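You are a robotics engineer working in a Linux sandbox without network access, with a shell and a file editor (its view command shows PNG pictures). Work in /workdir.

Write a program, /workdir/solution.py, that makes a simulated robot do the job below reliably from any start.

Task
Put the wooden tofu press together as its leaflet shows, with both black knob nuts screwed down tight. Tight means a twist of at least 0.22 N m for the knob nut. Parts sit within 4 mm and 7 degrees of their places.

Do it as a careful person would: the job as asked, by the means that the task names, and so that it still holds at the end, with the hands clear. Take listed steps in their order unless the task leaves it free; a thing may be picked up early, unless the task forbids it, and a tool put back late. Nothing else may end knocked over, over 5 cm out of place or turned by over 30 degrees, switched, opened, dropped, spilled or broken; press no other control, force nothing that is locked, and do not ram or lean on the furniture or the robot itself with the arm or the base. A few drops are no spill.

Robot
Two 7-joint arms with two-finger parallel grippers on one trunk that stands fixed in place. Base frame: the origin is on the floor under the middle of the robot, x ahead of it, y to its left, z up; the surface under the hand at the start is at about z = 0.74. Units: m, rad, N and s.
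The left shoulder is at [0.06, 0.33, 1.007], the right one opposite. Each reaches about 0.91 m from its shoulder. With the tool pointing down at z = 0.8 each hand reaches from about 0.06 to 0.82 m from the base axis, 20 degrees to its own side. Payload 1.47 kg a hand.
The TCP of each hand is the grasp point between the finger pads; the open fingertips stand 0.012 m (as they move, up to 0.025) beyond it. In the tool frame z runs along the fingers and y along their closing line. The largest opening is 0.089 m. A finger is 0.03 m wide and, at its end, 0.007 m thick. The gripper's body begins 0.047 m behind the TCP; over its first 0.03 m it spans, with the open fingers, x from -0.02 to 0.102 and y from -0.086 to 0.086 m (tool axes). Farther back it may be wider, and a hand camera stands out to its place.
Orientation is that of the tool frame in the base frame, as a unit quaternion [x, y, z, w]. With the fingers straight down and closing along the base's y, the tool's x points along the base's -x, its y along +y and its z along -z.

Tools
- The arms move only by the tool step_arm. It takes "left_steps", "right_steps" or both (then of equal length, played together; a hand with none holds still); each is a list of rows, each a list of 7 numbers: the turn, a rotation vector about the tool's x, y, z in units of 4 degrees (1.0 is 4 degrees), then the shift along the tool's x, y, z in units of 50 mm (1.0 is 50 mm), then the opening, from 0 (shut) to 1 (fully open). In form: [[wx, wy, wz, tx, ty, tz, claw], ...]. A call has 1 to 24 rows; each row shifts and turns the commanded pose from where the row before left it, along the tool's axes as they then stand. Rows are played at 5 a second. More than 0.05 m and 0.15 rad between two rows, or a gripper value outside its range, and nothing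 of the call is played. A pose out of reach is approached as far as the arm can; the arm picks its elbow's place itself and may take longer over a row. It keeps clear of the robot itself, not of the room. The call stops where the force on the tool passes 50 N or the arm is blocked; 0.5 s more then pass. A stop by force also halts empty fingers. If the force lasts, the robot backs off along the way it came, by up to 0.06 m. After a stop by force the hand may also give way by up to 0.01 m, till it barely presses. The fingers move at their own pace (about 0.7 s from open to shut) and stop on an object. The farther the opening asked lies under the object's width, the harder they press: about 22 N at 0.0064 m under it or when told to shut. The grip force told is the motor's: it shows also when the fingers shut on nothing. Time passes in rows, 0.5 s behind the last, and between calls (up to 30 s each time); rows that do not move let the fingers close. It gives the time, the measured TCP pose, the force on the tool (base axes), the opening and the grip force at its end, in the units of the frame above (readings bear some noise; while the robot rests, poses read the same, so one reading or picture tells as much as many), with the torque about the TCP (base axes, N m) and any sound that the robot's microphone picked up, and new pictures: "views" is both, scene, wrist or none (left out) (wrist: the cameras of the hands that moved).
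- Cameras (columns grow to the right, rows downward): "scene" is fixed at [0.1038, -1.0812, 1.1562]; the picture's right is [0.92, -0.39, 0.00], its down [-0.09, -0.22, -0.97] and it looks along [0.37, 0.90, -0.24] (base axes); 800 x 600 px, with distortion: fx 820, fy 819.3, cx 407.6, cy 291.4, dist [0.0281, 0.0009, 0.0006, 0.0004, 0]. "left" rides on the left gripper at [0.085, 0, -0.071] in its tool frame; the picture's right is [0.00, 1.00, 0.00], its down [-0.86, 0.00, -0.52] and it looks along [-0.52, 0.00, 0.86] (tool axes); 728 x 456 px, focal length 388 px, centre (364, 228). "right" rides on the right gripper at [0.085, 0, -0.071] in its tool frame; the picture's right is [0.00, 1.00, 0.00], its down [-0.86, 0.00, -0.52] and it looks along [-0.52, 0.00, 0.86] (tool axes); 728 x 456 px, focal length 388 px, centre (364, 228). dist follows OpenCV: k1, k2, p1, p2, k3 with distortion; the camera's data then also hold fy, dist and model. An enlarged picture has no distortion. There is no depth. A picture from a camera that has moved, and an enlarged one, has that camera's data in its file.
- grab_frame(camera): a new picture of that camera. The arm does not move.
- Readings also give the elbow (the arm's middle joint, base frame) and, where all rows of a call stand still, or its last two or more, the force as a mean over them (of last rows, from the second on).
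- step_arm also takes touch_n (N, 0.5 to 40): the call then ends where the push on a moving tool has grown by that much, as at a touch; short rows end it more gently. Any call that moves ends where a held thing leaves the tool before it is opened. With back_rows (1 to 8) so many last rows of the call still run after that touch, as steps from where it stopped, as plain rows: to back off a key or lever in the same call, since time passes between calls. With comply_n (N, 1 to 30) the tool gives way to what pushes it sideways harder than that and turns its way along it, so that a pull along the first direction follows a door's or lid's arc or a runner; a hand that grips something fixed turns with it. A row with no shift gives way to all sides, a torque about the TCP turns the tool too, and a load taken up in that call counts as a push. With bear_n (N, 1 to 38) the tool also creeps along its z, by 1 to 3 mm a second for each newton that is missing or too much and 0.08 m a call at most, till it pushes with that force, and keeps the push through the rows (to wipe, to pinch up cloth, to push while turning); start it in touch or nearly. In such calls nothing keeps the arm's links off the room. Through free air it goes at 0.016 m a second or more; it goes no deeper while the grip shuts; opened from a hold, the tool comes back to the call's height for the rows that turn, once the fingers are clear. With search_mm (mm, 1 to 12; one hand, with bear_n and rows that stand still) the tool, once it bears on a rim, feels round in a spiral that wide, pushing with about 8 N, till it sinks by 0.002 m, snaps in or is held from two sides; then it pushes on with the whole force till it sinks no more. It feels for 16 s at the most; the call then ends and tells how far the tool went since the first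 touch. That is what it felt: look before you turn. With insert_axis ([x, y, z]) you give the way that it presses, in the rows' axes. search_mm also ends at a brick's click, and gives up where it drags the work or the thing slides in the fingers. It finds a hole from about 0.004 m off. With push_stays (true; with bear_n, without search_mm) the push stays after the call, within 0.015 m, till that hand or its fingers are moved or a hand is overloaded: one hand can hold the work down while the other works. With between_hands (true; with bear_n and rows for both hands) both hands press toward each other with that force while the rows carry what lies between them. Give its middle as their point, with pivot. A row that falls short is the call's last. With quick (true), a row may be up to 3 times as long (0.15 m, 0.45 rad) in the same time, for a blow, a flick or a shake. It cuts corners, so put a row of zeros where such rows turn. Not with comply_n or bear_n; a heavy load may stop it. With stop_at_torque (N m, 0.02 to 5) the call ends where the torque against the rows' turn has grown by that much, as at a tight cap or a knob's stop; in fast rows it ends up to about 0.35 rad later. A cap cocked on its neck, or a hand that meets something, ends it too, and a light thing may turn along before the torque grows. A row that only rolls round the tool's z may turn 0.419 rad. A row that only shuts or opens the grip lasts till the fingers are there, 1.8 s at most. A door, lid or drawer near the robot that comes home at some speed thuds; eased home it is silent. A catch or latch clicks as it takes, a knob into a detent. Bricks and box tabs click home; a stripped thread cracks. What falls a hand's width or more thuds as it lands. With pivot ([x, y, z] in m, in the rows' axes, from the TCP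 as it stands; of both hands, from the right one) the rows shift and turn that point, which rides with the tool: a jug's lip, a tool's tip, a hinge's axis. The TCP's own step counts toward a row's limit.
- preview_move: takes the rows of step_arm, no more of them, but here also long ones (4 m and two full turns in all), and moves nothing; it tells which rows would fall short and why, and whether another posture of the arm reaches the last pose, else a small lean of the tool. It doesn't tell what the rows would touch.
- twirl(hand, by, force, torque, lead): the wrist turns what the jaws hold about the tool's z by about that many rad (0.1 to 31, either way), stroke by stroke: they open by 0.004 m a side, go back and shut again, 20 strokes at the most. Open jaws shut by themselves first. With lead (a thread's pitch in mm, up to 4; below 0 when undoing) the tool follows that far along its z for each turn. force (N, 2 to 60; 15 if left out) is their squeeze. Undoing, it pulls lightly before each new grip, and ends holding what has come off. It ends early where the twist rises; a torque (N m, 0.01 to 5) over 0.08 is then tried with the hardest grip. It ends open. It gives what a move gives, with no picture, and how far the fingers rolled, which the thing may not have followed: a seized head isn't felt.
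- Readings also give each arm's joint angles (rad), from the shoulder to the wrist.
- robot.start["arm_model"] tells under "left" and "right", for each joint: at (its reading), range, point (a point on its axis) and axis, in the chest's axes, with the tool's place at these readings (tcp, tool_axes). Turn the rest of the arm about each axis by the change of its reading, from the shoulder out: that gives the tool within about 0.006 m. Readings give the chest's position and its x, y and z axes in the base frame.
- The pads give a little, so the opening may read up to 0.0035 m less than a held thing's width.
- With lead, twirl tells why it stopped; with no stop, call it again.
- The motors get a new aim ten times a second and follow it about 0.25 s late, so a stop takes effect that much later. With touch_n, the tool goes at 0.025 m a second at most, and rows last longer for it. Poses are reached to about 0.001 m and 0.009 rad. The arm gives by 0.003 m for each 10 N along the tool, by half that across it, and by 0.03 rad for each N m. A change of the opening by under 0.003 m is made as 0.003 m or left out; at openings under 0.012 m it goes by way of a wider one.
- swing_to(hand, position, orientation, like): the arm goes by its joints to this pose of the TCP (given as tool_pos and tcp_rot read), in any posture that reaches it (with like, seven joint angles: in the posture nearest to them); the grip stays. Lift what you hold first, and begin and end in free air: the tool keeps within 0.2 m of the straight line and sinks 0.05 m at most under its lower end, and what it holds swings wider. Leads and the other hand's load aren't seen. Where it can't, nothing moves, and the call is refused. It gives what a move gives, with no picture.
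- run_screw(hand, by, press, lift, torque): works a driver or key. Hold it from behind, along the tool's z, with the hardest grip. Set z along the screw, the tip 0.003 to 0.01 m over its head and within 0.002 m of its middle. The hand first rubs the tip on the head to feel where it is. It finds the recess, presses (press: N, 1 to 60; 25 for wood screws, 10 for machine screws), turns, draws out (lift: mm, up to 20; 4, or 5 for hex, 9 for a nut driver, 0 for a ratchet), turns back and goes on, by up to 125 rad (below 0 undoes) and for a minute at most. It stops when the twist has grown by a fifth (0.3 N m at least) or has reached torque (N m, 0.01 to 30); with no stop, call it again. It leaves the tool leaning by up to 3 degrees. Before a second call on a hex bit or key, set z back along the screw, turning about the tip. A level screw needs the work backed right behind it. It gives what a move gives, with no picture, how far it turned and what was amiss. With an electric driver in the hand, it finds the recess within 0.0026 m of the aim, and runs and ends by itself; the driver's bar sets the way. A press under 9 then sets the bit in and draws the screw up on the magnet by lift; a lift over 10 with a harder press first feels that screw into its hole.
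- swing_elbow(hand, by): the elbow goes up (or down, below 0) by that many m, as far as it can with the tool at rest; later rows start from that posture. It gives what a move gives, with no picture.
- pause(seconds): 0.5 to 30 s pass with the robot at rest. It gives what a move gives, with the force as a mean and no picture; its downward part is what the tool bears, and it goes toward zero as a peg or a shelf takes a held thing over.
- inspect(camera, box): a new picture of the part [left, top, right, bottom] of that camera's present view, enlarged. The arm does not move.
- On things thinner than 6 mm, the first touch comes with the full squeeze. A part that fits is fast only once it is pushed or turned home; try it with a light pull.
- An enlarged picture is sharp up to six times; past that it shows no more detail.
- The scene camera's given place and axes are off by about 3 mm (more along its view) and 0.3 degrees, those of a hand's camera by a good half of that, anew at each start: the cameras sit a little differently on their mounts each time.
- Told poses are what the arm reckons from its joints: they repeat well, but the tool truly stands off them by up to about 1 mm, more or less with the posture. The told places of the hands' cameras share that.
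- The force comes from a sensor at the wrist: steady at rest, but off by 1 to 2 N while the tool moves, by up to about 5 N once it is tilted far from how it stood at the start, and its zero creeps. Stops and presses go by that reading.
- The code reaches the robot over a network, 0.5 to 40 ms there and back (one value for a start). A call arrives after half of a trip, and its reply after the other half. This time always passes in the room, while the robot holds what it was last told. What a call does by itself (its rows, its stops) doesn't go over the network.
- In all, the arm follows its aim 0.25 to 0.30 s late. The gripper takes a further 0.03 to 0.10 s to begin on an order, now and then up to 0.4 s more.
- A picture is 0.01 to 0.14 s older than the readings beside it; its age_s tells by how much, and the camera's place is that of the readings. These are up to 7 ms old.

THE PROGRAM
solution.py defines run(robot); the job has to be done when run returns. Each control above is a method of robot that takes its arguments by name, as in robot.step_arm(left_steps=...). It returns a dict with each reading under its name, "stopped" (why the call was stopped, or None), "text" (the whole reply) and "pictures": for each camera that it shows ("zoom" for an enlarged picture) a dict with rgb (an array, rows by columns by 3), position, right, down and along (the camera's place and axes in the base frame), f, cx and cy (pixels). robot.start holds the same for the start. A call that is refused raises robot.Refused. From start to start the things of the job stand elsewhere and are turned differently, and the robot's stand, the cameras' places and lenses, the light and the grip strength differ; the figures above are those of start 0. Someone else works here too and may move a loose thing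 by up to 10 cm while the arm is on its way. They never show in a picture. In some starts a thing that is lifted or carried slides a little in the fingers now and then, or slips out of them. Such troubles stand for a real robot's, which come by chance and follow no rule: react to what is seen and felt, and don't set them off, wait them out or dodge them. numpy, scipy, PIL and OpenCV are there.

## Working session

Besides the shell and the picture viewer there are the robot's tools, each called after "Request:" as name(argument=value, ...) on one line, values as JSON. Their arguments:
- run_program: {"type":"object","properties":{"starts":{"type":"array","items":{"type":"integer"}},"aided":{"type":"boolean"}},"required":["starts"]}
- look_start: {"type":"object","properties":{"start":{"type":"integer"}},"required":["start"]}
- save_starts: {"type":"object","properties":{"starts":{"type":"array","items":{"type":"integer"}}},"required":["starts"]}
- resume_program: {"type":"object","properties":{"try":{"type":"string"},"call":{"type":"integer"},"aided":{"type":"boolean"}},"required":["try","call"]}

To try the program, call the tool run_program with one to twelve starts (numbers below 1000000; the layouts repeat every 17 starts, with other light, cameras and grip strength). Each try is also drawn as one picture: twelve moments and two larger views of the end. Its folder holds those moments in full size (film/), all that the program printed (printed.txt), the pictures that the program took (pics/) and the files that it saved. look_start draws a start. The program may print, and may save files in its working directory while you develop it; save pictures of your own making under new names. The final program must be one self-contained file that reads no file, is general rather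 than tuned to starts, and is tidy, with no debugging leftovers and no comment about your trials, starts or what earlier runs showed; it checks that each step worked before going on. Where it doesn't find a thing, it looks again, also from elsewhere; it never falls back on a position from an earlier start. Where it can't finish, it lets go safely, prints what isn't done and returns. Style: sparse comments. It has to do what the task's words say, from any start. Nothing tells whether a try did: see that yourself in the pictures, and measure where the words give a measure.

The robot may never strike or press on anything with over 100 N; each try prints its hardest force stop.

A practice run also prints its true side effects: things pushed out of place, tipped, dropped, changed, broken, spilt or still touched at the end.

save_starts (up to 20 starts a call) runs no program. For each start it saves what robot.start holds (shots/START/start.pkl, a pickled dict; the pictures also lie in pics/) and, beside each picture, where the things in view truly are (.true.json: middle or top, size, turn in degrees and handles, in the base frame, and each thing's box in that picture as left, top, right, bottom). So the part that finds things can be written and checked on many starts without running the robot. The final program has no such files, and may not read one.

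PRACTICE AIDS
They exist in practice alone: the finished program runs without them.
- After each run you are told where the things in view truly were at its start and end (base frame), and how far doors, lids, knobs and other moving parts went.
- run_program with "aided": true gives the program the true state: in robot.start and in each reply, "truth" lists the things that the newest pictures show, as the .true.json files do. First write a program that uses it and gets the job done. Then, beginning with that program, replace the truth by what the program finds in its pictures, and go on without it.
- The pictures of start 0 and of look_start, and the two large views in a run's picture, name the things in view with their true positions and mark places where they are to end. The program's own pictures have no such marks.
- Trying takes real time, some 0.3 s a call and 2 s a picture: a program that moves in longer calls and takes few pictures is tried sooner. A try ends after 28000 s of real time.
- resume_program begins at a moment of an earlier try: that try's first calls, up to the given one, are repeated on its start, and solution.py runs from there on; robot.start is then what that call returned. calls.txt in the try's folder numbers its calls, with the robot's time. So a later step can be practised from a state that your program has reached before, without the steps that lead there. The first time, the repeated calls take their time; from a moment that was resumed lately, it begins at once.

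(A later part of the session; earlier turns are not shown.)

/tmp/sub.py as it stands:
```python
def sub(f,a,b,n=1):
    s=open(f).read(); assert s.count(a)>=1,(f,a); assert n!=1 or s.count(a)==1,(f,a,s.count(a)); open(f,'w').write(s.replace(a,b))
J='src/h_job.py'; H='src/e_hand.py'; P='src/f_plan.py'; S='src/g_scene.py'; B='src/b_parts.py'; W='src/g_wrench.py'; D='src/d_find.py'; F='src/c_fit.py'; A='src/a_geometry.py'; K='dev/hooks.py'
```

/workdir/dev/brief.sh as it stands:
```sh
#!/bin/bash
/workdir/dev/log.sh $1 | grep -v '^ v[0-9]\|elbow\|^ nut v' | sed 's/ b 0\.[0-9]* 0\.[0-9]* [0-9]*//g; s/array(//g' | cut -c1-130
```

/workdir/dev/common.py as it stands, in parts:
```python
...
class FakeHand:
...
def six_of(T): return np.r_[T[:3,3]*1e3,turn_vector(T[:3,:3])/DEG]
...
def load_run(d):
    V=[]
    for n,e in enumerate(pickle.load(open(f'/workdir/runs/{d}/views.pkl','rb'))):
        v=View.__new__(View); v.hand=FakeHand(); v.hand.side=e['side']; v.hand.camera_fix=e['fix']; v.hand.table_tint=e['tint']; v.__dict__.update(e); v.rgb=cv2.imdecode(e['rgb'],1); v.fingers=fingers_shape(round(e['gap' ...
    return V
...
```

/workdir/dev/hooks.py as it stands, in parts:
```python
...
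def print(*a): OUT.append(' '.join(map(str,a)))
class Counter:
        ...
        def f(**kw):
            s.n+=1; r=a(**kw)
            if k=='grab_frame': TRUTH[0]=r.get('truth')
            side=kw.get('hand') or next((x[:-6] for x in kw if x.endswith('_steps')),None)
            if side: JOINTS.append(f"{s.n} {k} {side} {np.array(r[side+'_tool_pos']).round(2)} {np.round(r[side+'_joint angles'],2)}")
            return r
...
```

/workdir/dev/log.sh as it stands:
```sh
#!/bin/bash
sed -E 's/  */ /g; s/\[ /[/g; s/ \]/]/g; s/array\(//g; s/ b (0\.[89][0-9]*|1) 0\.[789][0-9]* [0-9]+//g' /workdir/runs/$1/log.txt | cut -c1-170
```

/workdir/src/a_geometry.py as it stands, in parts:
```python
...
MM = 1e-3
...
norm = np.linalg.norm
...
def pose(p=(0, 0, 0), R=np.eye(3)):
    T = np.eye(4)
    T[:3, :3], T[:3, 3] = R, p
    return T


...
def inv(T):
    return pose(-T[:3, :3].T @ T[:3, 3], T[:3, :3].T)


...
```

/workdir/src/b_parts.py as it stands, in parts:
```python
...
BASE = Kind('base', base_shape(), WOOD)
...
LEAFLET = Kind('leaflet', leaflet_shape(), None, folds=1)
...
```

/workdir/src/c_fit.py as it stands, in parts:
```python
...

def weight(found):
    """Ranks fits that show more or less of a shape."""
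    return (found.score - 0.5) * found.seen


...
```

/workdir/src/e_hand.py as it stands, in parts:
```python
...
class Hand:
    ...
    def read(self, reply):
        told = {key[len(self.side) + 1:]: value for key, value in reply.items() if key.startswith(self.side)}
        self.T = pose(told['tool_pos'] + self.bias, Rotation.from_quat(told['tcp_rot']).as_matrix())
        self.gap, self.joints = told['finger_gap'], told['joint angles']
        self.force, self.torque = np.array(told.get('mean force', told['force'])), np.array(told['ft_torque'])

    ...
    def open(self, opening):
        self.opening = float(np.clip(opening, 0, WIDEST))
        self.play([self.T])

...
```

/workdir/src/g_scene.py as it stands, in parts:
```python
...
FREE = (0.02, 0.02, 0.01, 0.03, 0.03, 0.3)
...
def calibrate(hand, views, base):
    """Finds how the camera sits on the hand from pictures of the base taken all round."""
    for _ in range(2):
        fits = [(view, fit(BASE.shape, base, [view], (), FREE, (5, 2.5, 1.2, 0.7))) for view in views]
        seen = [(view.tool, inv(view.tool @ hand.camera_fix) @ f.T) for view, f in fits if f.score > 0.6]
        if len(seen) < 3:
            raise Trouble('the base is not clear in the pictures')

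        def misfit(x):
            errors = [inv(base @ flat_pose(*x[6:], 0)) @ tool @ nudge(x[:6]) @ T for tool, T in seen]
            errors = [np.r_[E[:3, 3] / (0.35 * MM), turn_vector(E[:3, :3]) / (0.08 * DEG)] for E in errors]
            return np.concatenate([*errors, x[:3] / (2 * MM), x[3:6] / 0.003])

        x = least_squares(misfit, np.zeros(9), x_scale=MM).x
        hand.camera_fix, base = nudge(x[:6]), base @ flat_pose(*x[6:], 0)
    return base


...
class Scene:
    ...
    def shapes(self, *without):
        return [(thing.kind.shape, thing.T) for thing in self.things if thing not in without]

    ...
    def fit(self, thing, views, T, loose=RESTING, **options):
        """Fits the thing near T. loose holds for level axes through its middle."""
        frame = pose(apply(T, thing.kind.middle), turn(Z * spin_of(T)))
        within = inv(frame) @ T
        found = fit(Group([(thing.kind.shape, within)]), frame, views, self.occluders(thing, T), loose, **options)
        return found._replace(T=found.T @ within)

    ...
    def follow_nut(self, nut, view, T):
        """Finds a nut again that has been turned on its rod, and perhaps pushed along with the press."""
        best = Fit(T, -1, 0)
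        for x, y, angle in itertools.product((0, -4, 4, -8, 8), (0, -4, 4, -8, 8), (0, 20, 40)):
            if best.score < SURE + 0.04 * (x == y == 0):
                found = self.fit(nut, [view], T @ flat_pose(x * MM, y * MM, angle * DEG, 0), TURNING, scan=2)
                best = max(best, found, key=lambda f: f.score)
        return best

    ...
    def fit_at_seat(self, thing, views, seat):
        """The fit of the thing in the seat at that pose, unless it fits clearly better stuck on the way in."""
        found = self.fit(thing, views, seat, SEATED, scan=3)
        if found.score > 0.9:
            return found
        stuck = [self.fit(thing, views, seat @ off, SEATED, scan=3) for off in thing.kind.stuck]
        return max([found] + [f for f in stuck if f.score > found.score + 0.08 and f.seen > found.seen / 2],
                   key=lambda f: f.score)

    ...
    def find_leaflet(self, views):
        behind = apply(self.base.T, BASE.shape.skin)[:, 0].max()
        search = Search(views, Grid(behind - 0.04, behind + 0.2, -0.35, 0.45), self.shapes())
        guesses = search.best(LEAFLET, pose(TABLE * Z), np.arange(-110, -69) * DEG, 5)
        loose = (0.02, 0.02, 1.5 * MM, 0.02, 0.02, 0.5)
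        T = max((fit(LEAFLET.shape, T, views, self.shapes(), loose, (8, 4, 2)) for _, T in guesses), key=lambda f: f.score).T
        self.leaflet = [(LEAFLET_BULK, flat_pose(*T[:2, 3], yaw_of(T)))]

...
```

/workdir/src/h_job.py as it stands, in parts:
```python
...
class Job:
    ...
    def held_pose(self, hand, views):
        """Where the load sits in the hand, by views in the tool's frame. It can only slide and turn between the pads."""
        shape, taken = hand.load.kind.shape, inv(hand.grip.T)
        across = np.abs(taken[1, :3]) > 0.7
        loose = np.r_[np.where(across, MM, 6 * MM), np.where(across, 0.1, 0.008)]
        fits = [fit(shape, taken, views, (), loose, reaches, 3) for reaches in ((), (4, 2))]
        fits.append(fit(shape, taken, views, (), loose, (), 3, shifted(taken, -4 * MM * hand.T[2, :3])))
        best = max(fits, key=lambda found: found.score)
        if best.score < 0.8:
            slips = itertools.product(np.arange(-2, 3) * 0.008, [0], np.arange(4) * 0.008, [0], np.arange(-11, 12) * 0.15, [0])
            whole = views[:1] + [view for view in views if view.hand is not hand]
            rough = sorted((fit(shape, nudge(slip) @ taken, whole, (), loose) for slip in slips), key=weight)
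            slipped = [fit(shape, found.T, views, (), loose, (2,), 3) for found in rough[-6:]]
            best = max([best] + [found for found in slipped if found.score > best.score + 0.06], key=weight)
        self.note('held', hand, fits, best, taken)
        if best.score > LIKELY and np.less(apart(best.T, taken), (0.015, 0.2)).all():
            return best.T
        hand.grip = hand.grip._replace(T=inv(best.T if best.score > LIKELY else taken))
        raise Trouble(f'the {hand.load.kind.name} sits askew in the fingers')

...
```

View /workdir/dev/m.png

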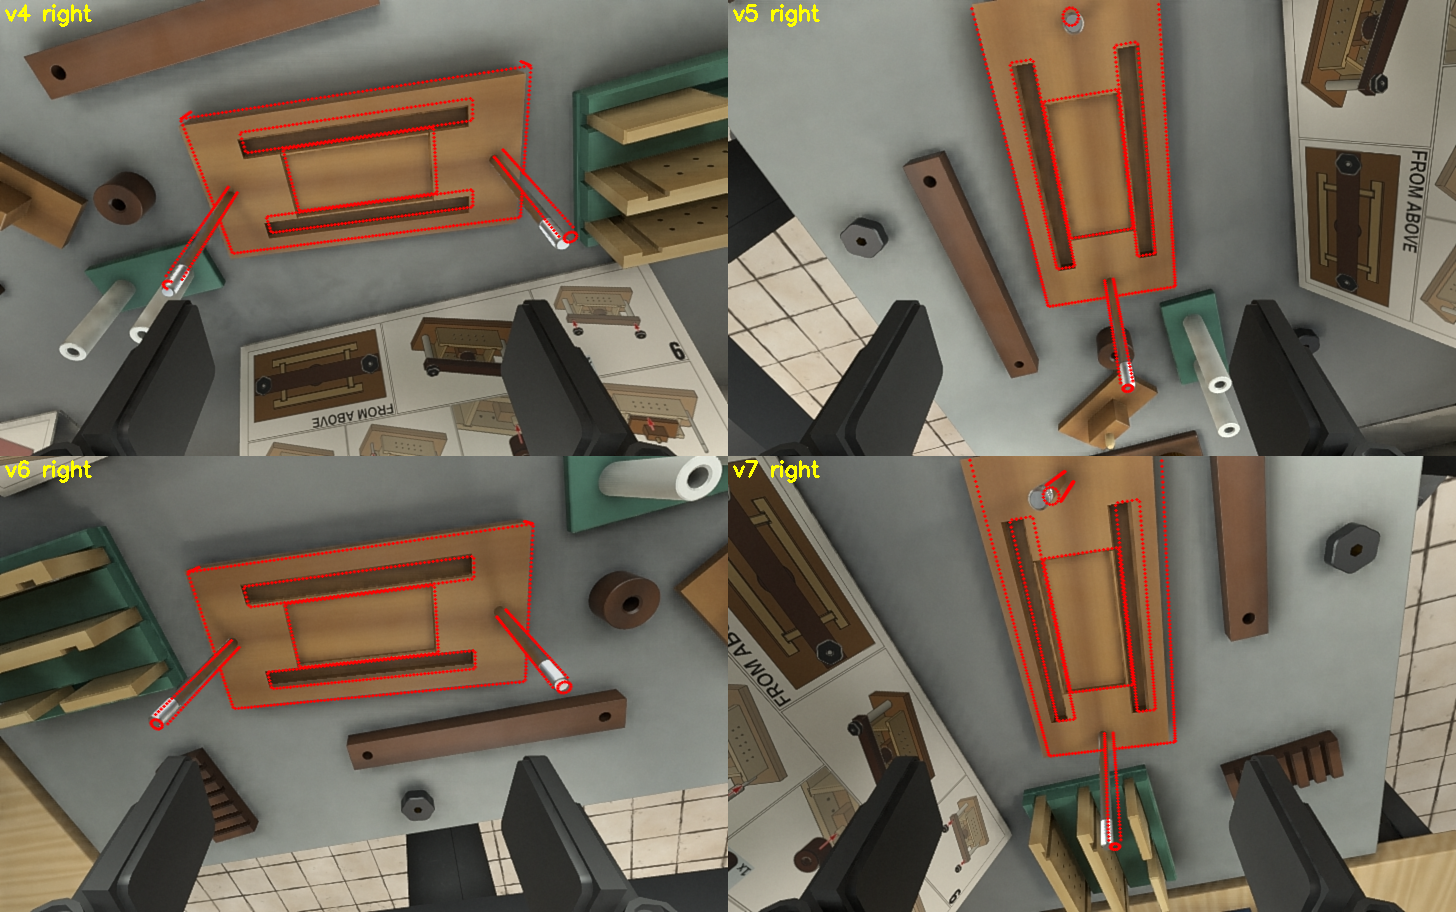

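```bash
cd /workdir && python3 - <<'EOF'
exec(open('/tmp/sub.py').read())
sub(S,"""    for _ in range(2):
        fits = [(view, fit(BASE.shape, base, [view], (), FREE, (5, 2.5, 1.2, 0.7))) for view in views]
        seen = [(view.tool, inv(view.tool @ hand.camera_fix) @ f.T) for view, f in fits if f.score > 0.6]
""","""    for _ in range(2):
        guesses = [base @ pose((x * MM, y * MM, 0)) for x in (0, -4, 4) for y in (0, -3, 3, -6, 6)]
        fits = [(view, best_of(fit(BASE.shape, T, [view], (), FREE, (5, 2.5, 1.2, 0.7)) for T in guesses))
                for view in views]
        seen = [(view.tool, inv(view.tool @ hand.camera_fix) @ f.T) for view, f in fits if f.score > 0.65]
""")
sub(F,'''def weight(found):''','''def best_of(fits):
    return max(fits, key=lambda found: found.score)


def weight(found):''')
sub(S,"best = max(best, found, key=lambda f: f.score)","best = best_of([best, found])")
sub(S,"""        return max([found] + [f for f in stuck if f.score > found.score + 0.08 and f.seen > found.seen / 2],
                   key=lambda f: f.score)""","""        return best_of([found] + [f for f in stuck if f.score > found.score + 0.08 and f.seen > found.seen / 2])""")
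sub(S,"T = max((fit(LEAFLET.shape, T, views, self.shapes(), loose, (8, 4, 2)) for _, T in guesses), key=lambda f: f.score).T","T = best_of(fit(LEAFLET.shape, T, views, self.shapes(), loose, (8, 4, 2)) for _, T in guesses).T")
sub(J,"best = max(fits, key=lambda found: found.score)","best = best_of(fits)")
EOF
cat > /tmp/t.py <<'EOF'
exec(open('/workdir/dev/common.py').read())
for run in sys.argv[1:]:
    V=load_run(run); out=run; base=V[4].things[0][1]
    for side,vs in (('right',V[4:8]),('left',V[8:12])):
        if vs[0].side!=side or len({v.side for v in vs})>1: continue
        h=FakeHand(); old=[v for v in V if v.side==side][-1].hand.camera_fix
        for v in vs: v.hand=h
        first_=[round(fit(BASE.shape,base,[v],(),FREE,(5,2.5,1.2,.7)).score*100) for v in vs]
        base=calibrate(h,vs,base)
        out+=f' | {first_} -> {[round(fit(BASE.shape,base,[v],(),[1e-5]*6,(.7,)).score*100) for v in vs]} fix {six_of(h.camera_fix)[:3].round(1)} d {norm(six_of(inv(old)@h.camera_fix)[:3]):.1f}'
    print(out,flush=True)
EOF
ls -d runs/04[789]* runs/057* | xargs -n1 basename | xargs -P 2 -n 4 python3 /tmp/t.py
```

```text
047_start30 | [42, 87, 85, 86] -> [84, 86, 82, 86] fix [-1.8 -0.1 -1. ] d 0.1 | [78, 77, 79, 77] -> [77, 76, 76, 77] fix [-2.   0.1  3.9] d 0.0
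047_start23 | [79, 76, 78, 79] -> [73, 76, 77, 66] fix [ 0.8 -0.1 -0.7] d 0.0 | [86, 89, 85, 87] -> [86, 85, 85, 87] fix [ 2.1 -2.   2.1] d 0.2
047_start31 | [88, 87, 85, 82] -> [85, 86, 83, 78] fix [ 1.8  1.6 -2.3] d 0.0 | [93, 89, 89, 94] -> [90, 89, 85, 91] fix [0.7 1.4 0.9] d 0.1
047_start24 | [90, 87, 83, 88] -> [85, 87, 83, 85] fix [-0.   1.4  2.9] d 0.1 | [85, 84, 88, 85] -> [78, 82, 86, 81] fix [ 0.7 -1.2  1.9] d 0.0
048_start20 | [93, 92, 88, 89] -> [93, 91, 87, 89] fix [-0.6  0.6 -0.8] d 0.1 | [47, 82, 81, 85] -> [84, 82, 81, 84] fix [ 0.2 -3.   0.3] d 0.1
047_start27 | [87, 87, 86, 88] -> [85, 85, 83, 88] fix [-0.7 -0.9  0.5] d 0.1 | [83, 83, 81, 85] -> [83, 82, 78, 84] fix [-0.3 -0.5  3.5] d 0.0
048_start21 | [88, 88, 88, 85] -> [85, 87, 87, 85] fix [-1.2 -0.4  3.4] d 0.1 | [84, 83, 81, 84] -> [83, 82, 81, 81] fix [ 1.2 -0.1  2. ] d 0.1
047_start28 | [83, 82, 81, 82] -> [82, 80, 81, 81] fix [1.4 0.5 3. ] d 0.2 | [88, 88, 87, 86] -> [88, 87, 88, 86] fix [-1.9  0.4  4.1] d 0.0
048_start26 | [77, 86, 88, 89] -> [87, 86, 85, 87] fix [-1.6  0.   5. ] d 0.1 | [81, 84, 80, 78] -> [79, 84, 79, 77] fix [ 0.1 -1.6  0.3] d 0.1
049_start17 | [87, 88, 78, 86] -> [85, 87, 76, 84] fix [ 1.4 -0.9 -0. ] d 0.1 | [76, 78, 73, 72] -> [74, 75, 72, 72] fix [-2.  -0.3  2.1] d 0.1
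048_start29 | [87, 82, 81, 84] -> [85, 80, 80, 82] fix [-2.2 -0.8  3.3] d 0.1 | [84, 81, 85, 87] -> [82, 81, 84, 84] fix [-1.9  1.5  3.9] d 0.0
049_start18 | [86, 87, 84, 87] -> [86, 87, 84, 87] fix [-0.5  0.2 -5. ] d 0.1 | [91, 89, 86, 90] -> [87, 88, 85, 83] fix [-0.5 -0.9  2.4] d 0.0
048_start40 | [85, 89, 77, 84] -> [84, 86, 81, 80] fix [ 2.3  0.8 -1.6] d 0.0 | [89, 87, 89, 87] -> [88, 85, 90, 86] fix [-1.4 -1.3  4.5] d 0.0
049_start25 | [85, 80, 84, 78] -> [84, 79, 84, 76] fix [-1.1  1.1  0.2] d 0.1 | [88, 86, 86, 90] -> [87, 83, 85, 87] fix [0.1 0.8 2.6] d 0.2
048_start47 | [91, 91, 88, 92] -> [88, 89, 86, 92] fix [ 0.7 -1.4  0.5] d 0.1 | [81, 79, 79, 80] -> [79, 77, 79, 77] fix [-1.   0.2  2.6] d 0.0
049_start32 | [88, 84, 86, 83] -> [86, 82, 85, 85] fix [-1.   1.4  1.5] d 0.1 | [80, 77, 77, 82] -> [78, 74, 77, 79] fix [ 0.8 -0.3  3.6] d 0.0
049_start33 | [88, 87, 83, 88] -> [86, 85, 83, 87] fix [-1.6  0.2  3.1] d 0.1 | [83, 89, 86, 85] -> [77, 87, 82, 82] fix [-0.9 -0.2  4. ] d 0.0
057_start34 | [93, 87, 78, 91] -> [89, 89, 84, 91] fix [-0.2  1.2 -0.9] d 0.2 | [81, 82, 84, 81] -> [79, 80, 85, 76] fix [ 1.5 -1.1  3.7] d 0.0
057_start35 | [56, 86, 85, 48] -> [81, 87, 79, 86] fix [1.8 1.8 0.8] d 0.2
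049_start36 | [83, 83, 79, 83] -> [80, 83, 78, 81] fix [-2.2 -0.2  4.3] d 0.2 | [84, 84, 83, 85] -> [86, 82, 81, 84] fix [ 1.2 -0.8  3.1] d 0.0
057_start37 | [94, 91, 88, 90] -> [92, 90, 86, 89] fix [ 0.  -1.  -0.5] d 0.1 | [88, 83, 83, 88] -> [85, 77, 80, 83] fix [ 2.8 -0.3  1.3] d 0.0
049_start39 | [84, 84, 82, 81] -> [82, 83, 80, 80] fix [0.1 1.8 0.5] d 0.1 | [87, 86, 86, 88] -> [85, 84, 84, 88] fix [ 1.8 -1.1 -0.9] d 0.1
049_start45 | [54, 76, 86, 84] -> [89, 85, 85, 83] fix [ 2.  -1.   2.3] d 0.2 | [75, 81, 80, 78] -> [77, 81, 80, 79] fix [1.  0.3 2.7] d 0.1
057_start41 | [88, 85, 82, 87] -> [86, 84, 82, 86] fix [-1.3  0.9 -0.3] d 0.0 | [84, 86, 90, 85] -> [78, 85, 88, 81] fix [ 1.8 -0.3  2. ] d 0.0
057_start44 | [87, 88, 84, 89] -> [84, 87, 84, 87] fix [ 0.3  0.4 -0.3] d 0.0 | [85, 87, 84, 88] -> [83, 84, 83, 89] fix [-0.2  0.6  2.7] d 0.0
057_start46 | [90, 82, 84, 87] -> [89, 80, 83, 87] fix [-1.2 -1.1  0.8] d 0.1 | [83, 83, 83, 87] -> [82, 82, 83, 85] fix [ 1.  -0.2 -1.7] d 0.1
```

```bash
cd /workdir && dev/brief.sh 057_start41 | grep -v '^ *IN\|^@\|spots' | cut -c1-125 | awk 'NR<=75'
```

```text
 h 0.65 h 0.88
PLAN drain board [511.24 336.72 749.] 0 left cost 3.6 tilt 0 lean 0 tip [22. 0. 11.]
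 refined v12 drain board 0.95 [1.07 0.11 0.75] gap 0.0512 F27.6
Trouble: INJECTED drain board at [612. 122. 799.]
 refined v17 pressing block 0.78 [-2. -0.69 0.]
 doubt pressing block 0.8 h 0.83 h 0.88
 located v20 drain board 1.02 ([620., 118., 749.]), [-0., -0., 1.]))
Trouble: the drain board lies where neither hand can take it h 0.75 h 0.85
 located v28 drain board 1.03 ([620., 118., 749.]), [-0., -0., 1.]))
Trouble: the drain board lies where neither hand can take it
 refined v34 sleeve 0.79 [-0.99 1.01 0.]
 doubt sleeve 0.8 h 0.66 h 0.86
 located v37 drain board 1.01 ([620., 117., 749.]), [-0., -0., 1.]))
Trouble: the drain board lies where neither hand can take it
 refined v43 pressing block 0.77 [-2.15 -0.49 0.]
 doubt pressing block 0.8 h 0.81 h 0.86
 located v46 drain board 1.01 ([620., 117., 749.]), [0., 0., 1.]))
Trouble: the drain board lies where neither hand can take it h 0.75 h 0.85
 located v54 drain board 1.03 ([620., 118., 749.]), [-0., 0., 1.]))
PLAN drain board [619.51 117.8 749.] 0 left cost 14.8 tilt 0 lean 7 tip [14. 0. 11.]
 refined v56 drain board 0.94 [-0.71 -1.26 0.35] gap 0.0517 F28.1 side 0.86 [-1.8 -1.4 2.1]
Trouble: the drain board sits askew in the fingers
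 refined v63 knob nut 0.74 [-0.77 0.19 -1.1]
 doubt knob nut 0.7 h 0.66 h 0.86
PLAN drain board [592. 308. 749.] 0 left cost 3.7 tilt 0 lean 0 tip [22. 0. 11.]
 refined v65 drain board 0.95 [0.16 -0.81 -0.08] gap 0.0512 F28.4 side 0.84 [-2.3 -1. 1.6]
PLAN side board [725.02 307.15 779.] 1 left cost 0.7 tilt 10 lean 0 tip [-14. 0. 38.]
 refined v69 side board 0.97 [1.81 0.16 0.32] gap 0.012 F27.9 side 0.85 [-2.9 -0.6 1.8]
PLAN side board [773.12 309.98 779.] aside left cost 2.5 tilt 5 lean 0 tip [14. 0. 30.]
 refined v73 side board 0.98 [1.95 1.47 0.54] gap 0.012 F27.4
PLAN side board [592. 308. 771.] 0 right cost 13.7 tilt 40 lean 7 tip [22. 0. 38.]
 refined v75 side board 0.87 [-1.75 -0.68 -0.55]
PLAN end board [679.33 255.36 774.] 0 left cost 4.1 tilt 25 lean 0 tip [0. 0. 39.]
 refined v79 end board 0.95 [-0.34 0.03 0.53] gap 0.0099 F28.1 side 0.82 [-2. -0.9 1.2]
PLAN end board [674.43 356.58 774.] 1 left cost 4.3 tilt 30 lean 0 tip [-6. 0. 34.]
 refined v83 end board 0.88 [-1.56 0.93 1.59] gap 0.0099 F28.1 side 0.82 [-0.7 -0.4 0.8]
PLAN lid [524.16 -170.87 765.] 0 left cost 1.5 tilt 5 lean 0 tip [0. 0. 16.]
 refined v87 lid 0.91 [-1.08 -1.24 0.19] gap 0.048 F27.8
Trouble: INJECTED lid at [526. -75. 878.]
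 refined v92 pressing block 0.78 [-1.88 -0.41 0.]
 doubt pressing block 0.8 h 0.9 h 0.69
 located v95 lid 0.96 ([526., -74., 758.]), [-0. , -0.84, -0.54]))
PLAN lid [525.68 -74.23 757.81] aside left cost 5.6 tilt 38 lean 0 tip [0. 1. 31.]
 refined v97 lid 0.89 [-1.35 0.13 -0.1] gap 0.048 F28.1
PLAN lid [582.63 288.31 765.] 0 left cost 1.2 tilt 5 lean 0 tip [0. 0. 16.]
 FAIL left [582. 290. 848.] goal [582. 287. 848.] [3. 28.] [0.78 1.57 -1.83 1.41 -1.6 -1.65 3.06] reach 0.447 ['left hand out
Trouble: the left arm did not get through (None)
 FAIL left [578. 291. 913.] goal [579. 291. 1051.] [137. 0.] [0.77 1.4 -1.8 1.36 -1.77 -1.65 3.06] reach 0.509 ['left hand ou
Trouble: the left arm did not get through (None)
 refined v103 lid 0.27 [-0.5 -3.55 -0.8]
 doubt lid 0.3 h 0.83 h 0.86
 located v106 lid 1.00 ([592., 306., 765.]), [-0., -0., 1.]))
PLAN lid [592.3 305.75 765.] 0 left cost 1.3 tilt 5 lean 0 tip [0. 0. 16.]
 refined v108 lid 0.91 [0.31 0.47 0.03] gap 0.048 F27.7 side 0.79 [-1.1 -1.4 1.3]
PLAN pressing block [887.3 -250.75 753.] 0 right cost 6.3 tilt 30 lean 0 tip [6. 0. 13.]
 refined v112 pressing block 0.76 [-2.08 0.63 0.] gap 0.0377 F27.5 side 0.81 [2.5 0.7 0.5]
PLAN sleeve [738.72 -217.45 790.5] 0 right cost 2.6 tilt 5 lean 0 tip [0. 0. 57.]
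 refined v116 sleeve 0.87 [1.15 -0.62 0.] gap 0.0196 F28.2
PLAN sleeve [732.23 -152.88 790.5] 1 left cost 4.9 tilt 30 lean 0 tip [-6. 0. 57.]
 refined v120 sleeve 0.78 [0.61 -1.12 0.] gap 0.02 F28.2
PLAN cross bar [547.14 132.59 749.] 0 right cost 3.6 tilt 15 lean 0 tip [-46. 0. 8.18]
 refined v124 cross bar 0.96 [0.34 -0.06 -0.24] gap 0.03 F28.1 side 0.80 [1.6 0.7 1.5]
PLAN knob nut [770.38 -303.97 752.] 0 right cost 3.6 tilt 10 lean 0 tip [0. 0. 8.]
 refined v129 knob nut 0.77 [0.2 -0.13 -1.13] gap 0.0328 F27.8
Trouble: INJECTED knob nut at [678. -103. 913.] h 0.9 h 0.88
 located v136 knob nut 0.76 ([680., -106., 752.]), [0., 0., 1.]))
 located v138 knob nut 0.74 ([680., -106., 752.]), [-0., 0., 1.]))
 located v141 knob nut 0.40 ([861., -185., 766.]), [0.9 , 0.4 , -0.16]))
PLAN knob nut [679.76 -105.93 752.] 1 left cost 11.6 tilt 35 lean 0 tip [-3.4 0. 12.]
Trouble: no free way for the left hand h 0.74 h 0.85
PLAN knob nut [679.76 -105.93 752.] 1 left cost 11.1 tilt 20 lean 0 tip [6. 0. 11.]
Trouble: no free way for the left hand h 0.84 h 0.89
PLAN knob nut [679.76 -105.93 752.] 1 right cost 11.6 tilt 40 lean 0 tip [-7.6 0. 18.]
 refined v153 knob nut 0.56 [-0.22 0.68 -0.37] gap 0.0328 F28.6
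PLAN knob nut [611.47 -238.85 752.] 0 right cost 3.3 tilt 0 lean 0 tip [0. 0. 5.]
```

```bash
cd /workdir; ls; ls src dev; wc -l src/*.py; cat dev/build.sh; cat /tmp/sub.py; ls /tmp/*.py
```

```text
__pycache__
dev
old
pics
runs
shots
solution.py
src
start0
dev:
brief.sh
build.sh
bundle.py
chain.py
common.py
crop.py
det.py
det2.py
edges.py
fix13.pkl
grid.py
held.py
held2.py
hooks.py
lay0.png
lay1.png
lay2.png
lay3.png
lay4.png
lay5.png
layouts.py
loc.py
log.sh
m.png
m2.png
meas.py
mont.py
mount.py
nutfit.py
nutfit2.py
nutfit3.py
pick.py
plan0.py
res.sh
resid.py
show.py
stats.py
survey_job.py
t1.py
t2.py
t3.py
t4.py
top.py
truth.py
x.py
xlib.py
y.py

src:
a_geometry.py
b_parts.py
c_fit.py
d_find.py
e_hand.py
f_plan.py
g_scene.py
g_wrench.py
h_job.py
   218 src/a_geometry.py
   269 src/b_parts.py
   137 src/c_fit.py
   234 src/d_find.py
   185 src/e_hand.py
   199 src/f_plan.py
   313 src/g_scene.py
    55 src/g_wrench.py
   510 src/h_job.py
  2120 total
#!/bin/bash
cd /workdir; if [ "$1" = final ]; then cat src/*.py | grep -v 'self.note(' > solution.py; else cat src/*.py dev/hooks.py "$@" > solution.py; fi; python3 -m py_compile solution.py && wc -l solution.py
def sub(f,a,b,n=1):
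    s=open(f).read(); assert s.count(a)>=1,(f,a); assert n!=1 or s.count(a)==1,(f,a,s.count(a)); open(f,'w').write(s.replace(a,b))
J='src/h_job.py'; H='src/e_hand.py'; P='src/f_plan.py'; S='src/g_scene.py'; B='src/b_parts.py'; W='src/g_wrench.py'; D='src/d_find.py'; F='src/c_fit.py'; A='src/a_geometry.py'; K='dev/hooks.py'
/tmp/c.py
/tmp/d.py
/tmp/e.py
/tmp/e1.py
/tmp/one.py
/tmp/res.py
/tmp/sl.py
/tmp/sub.py
/tmp/t.py
```

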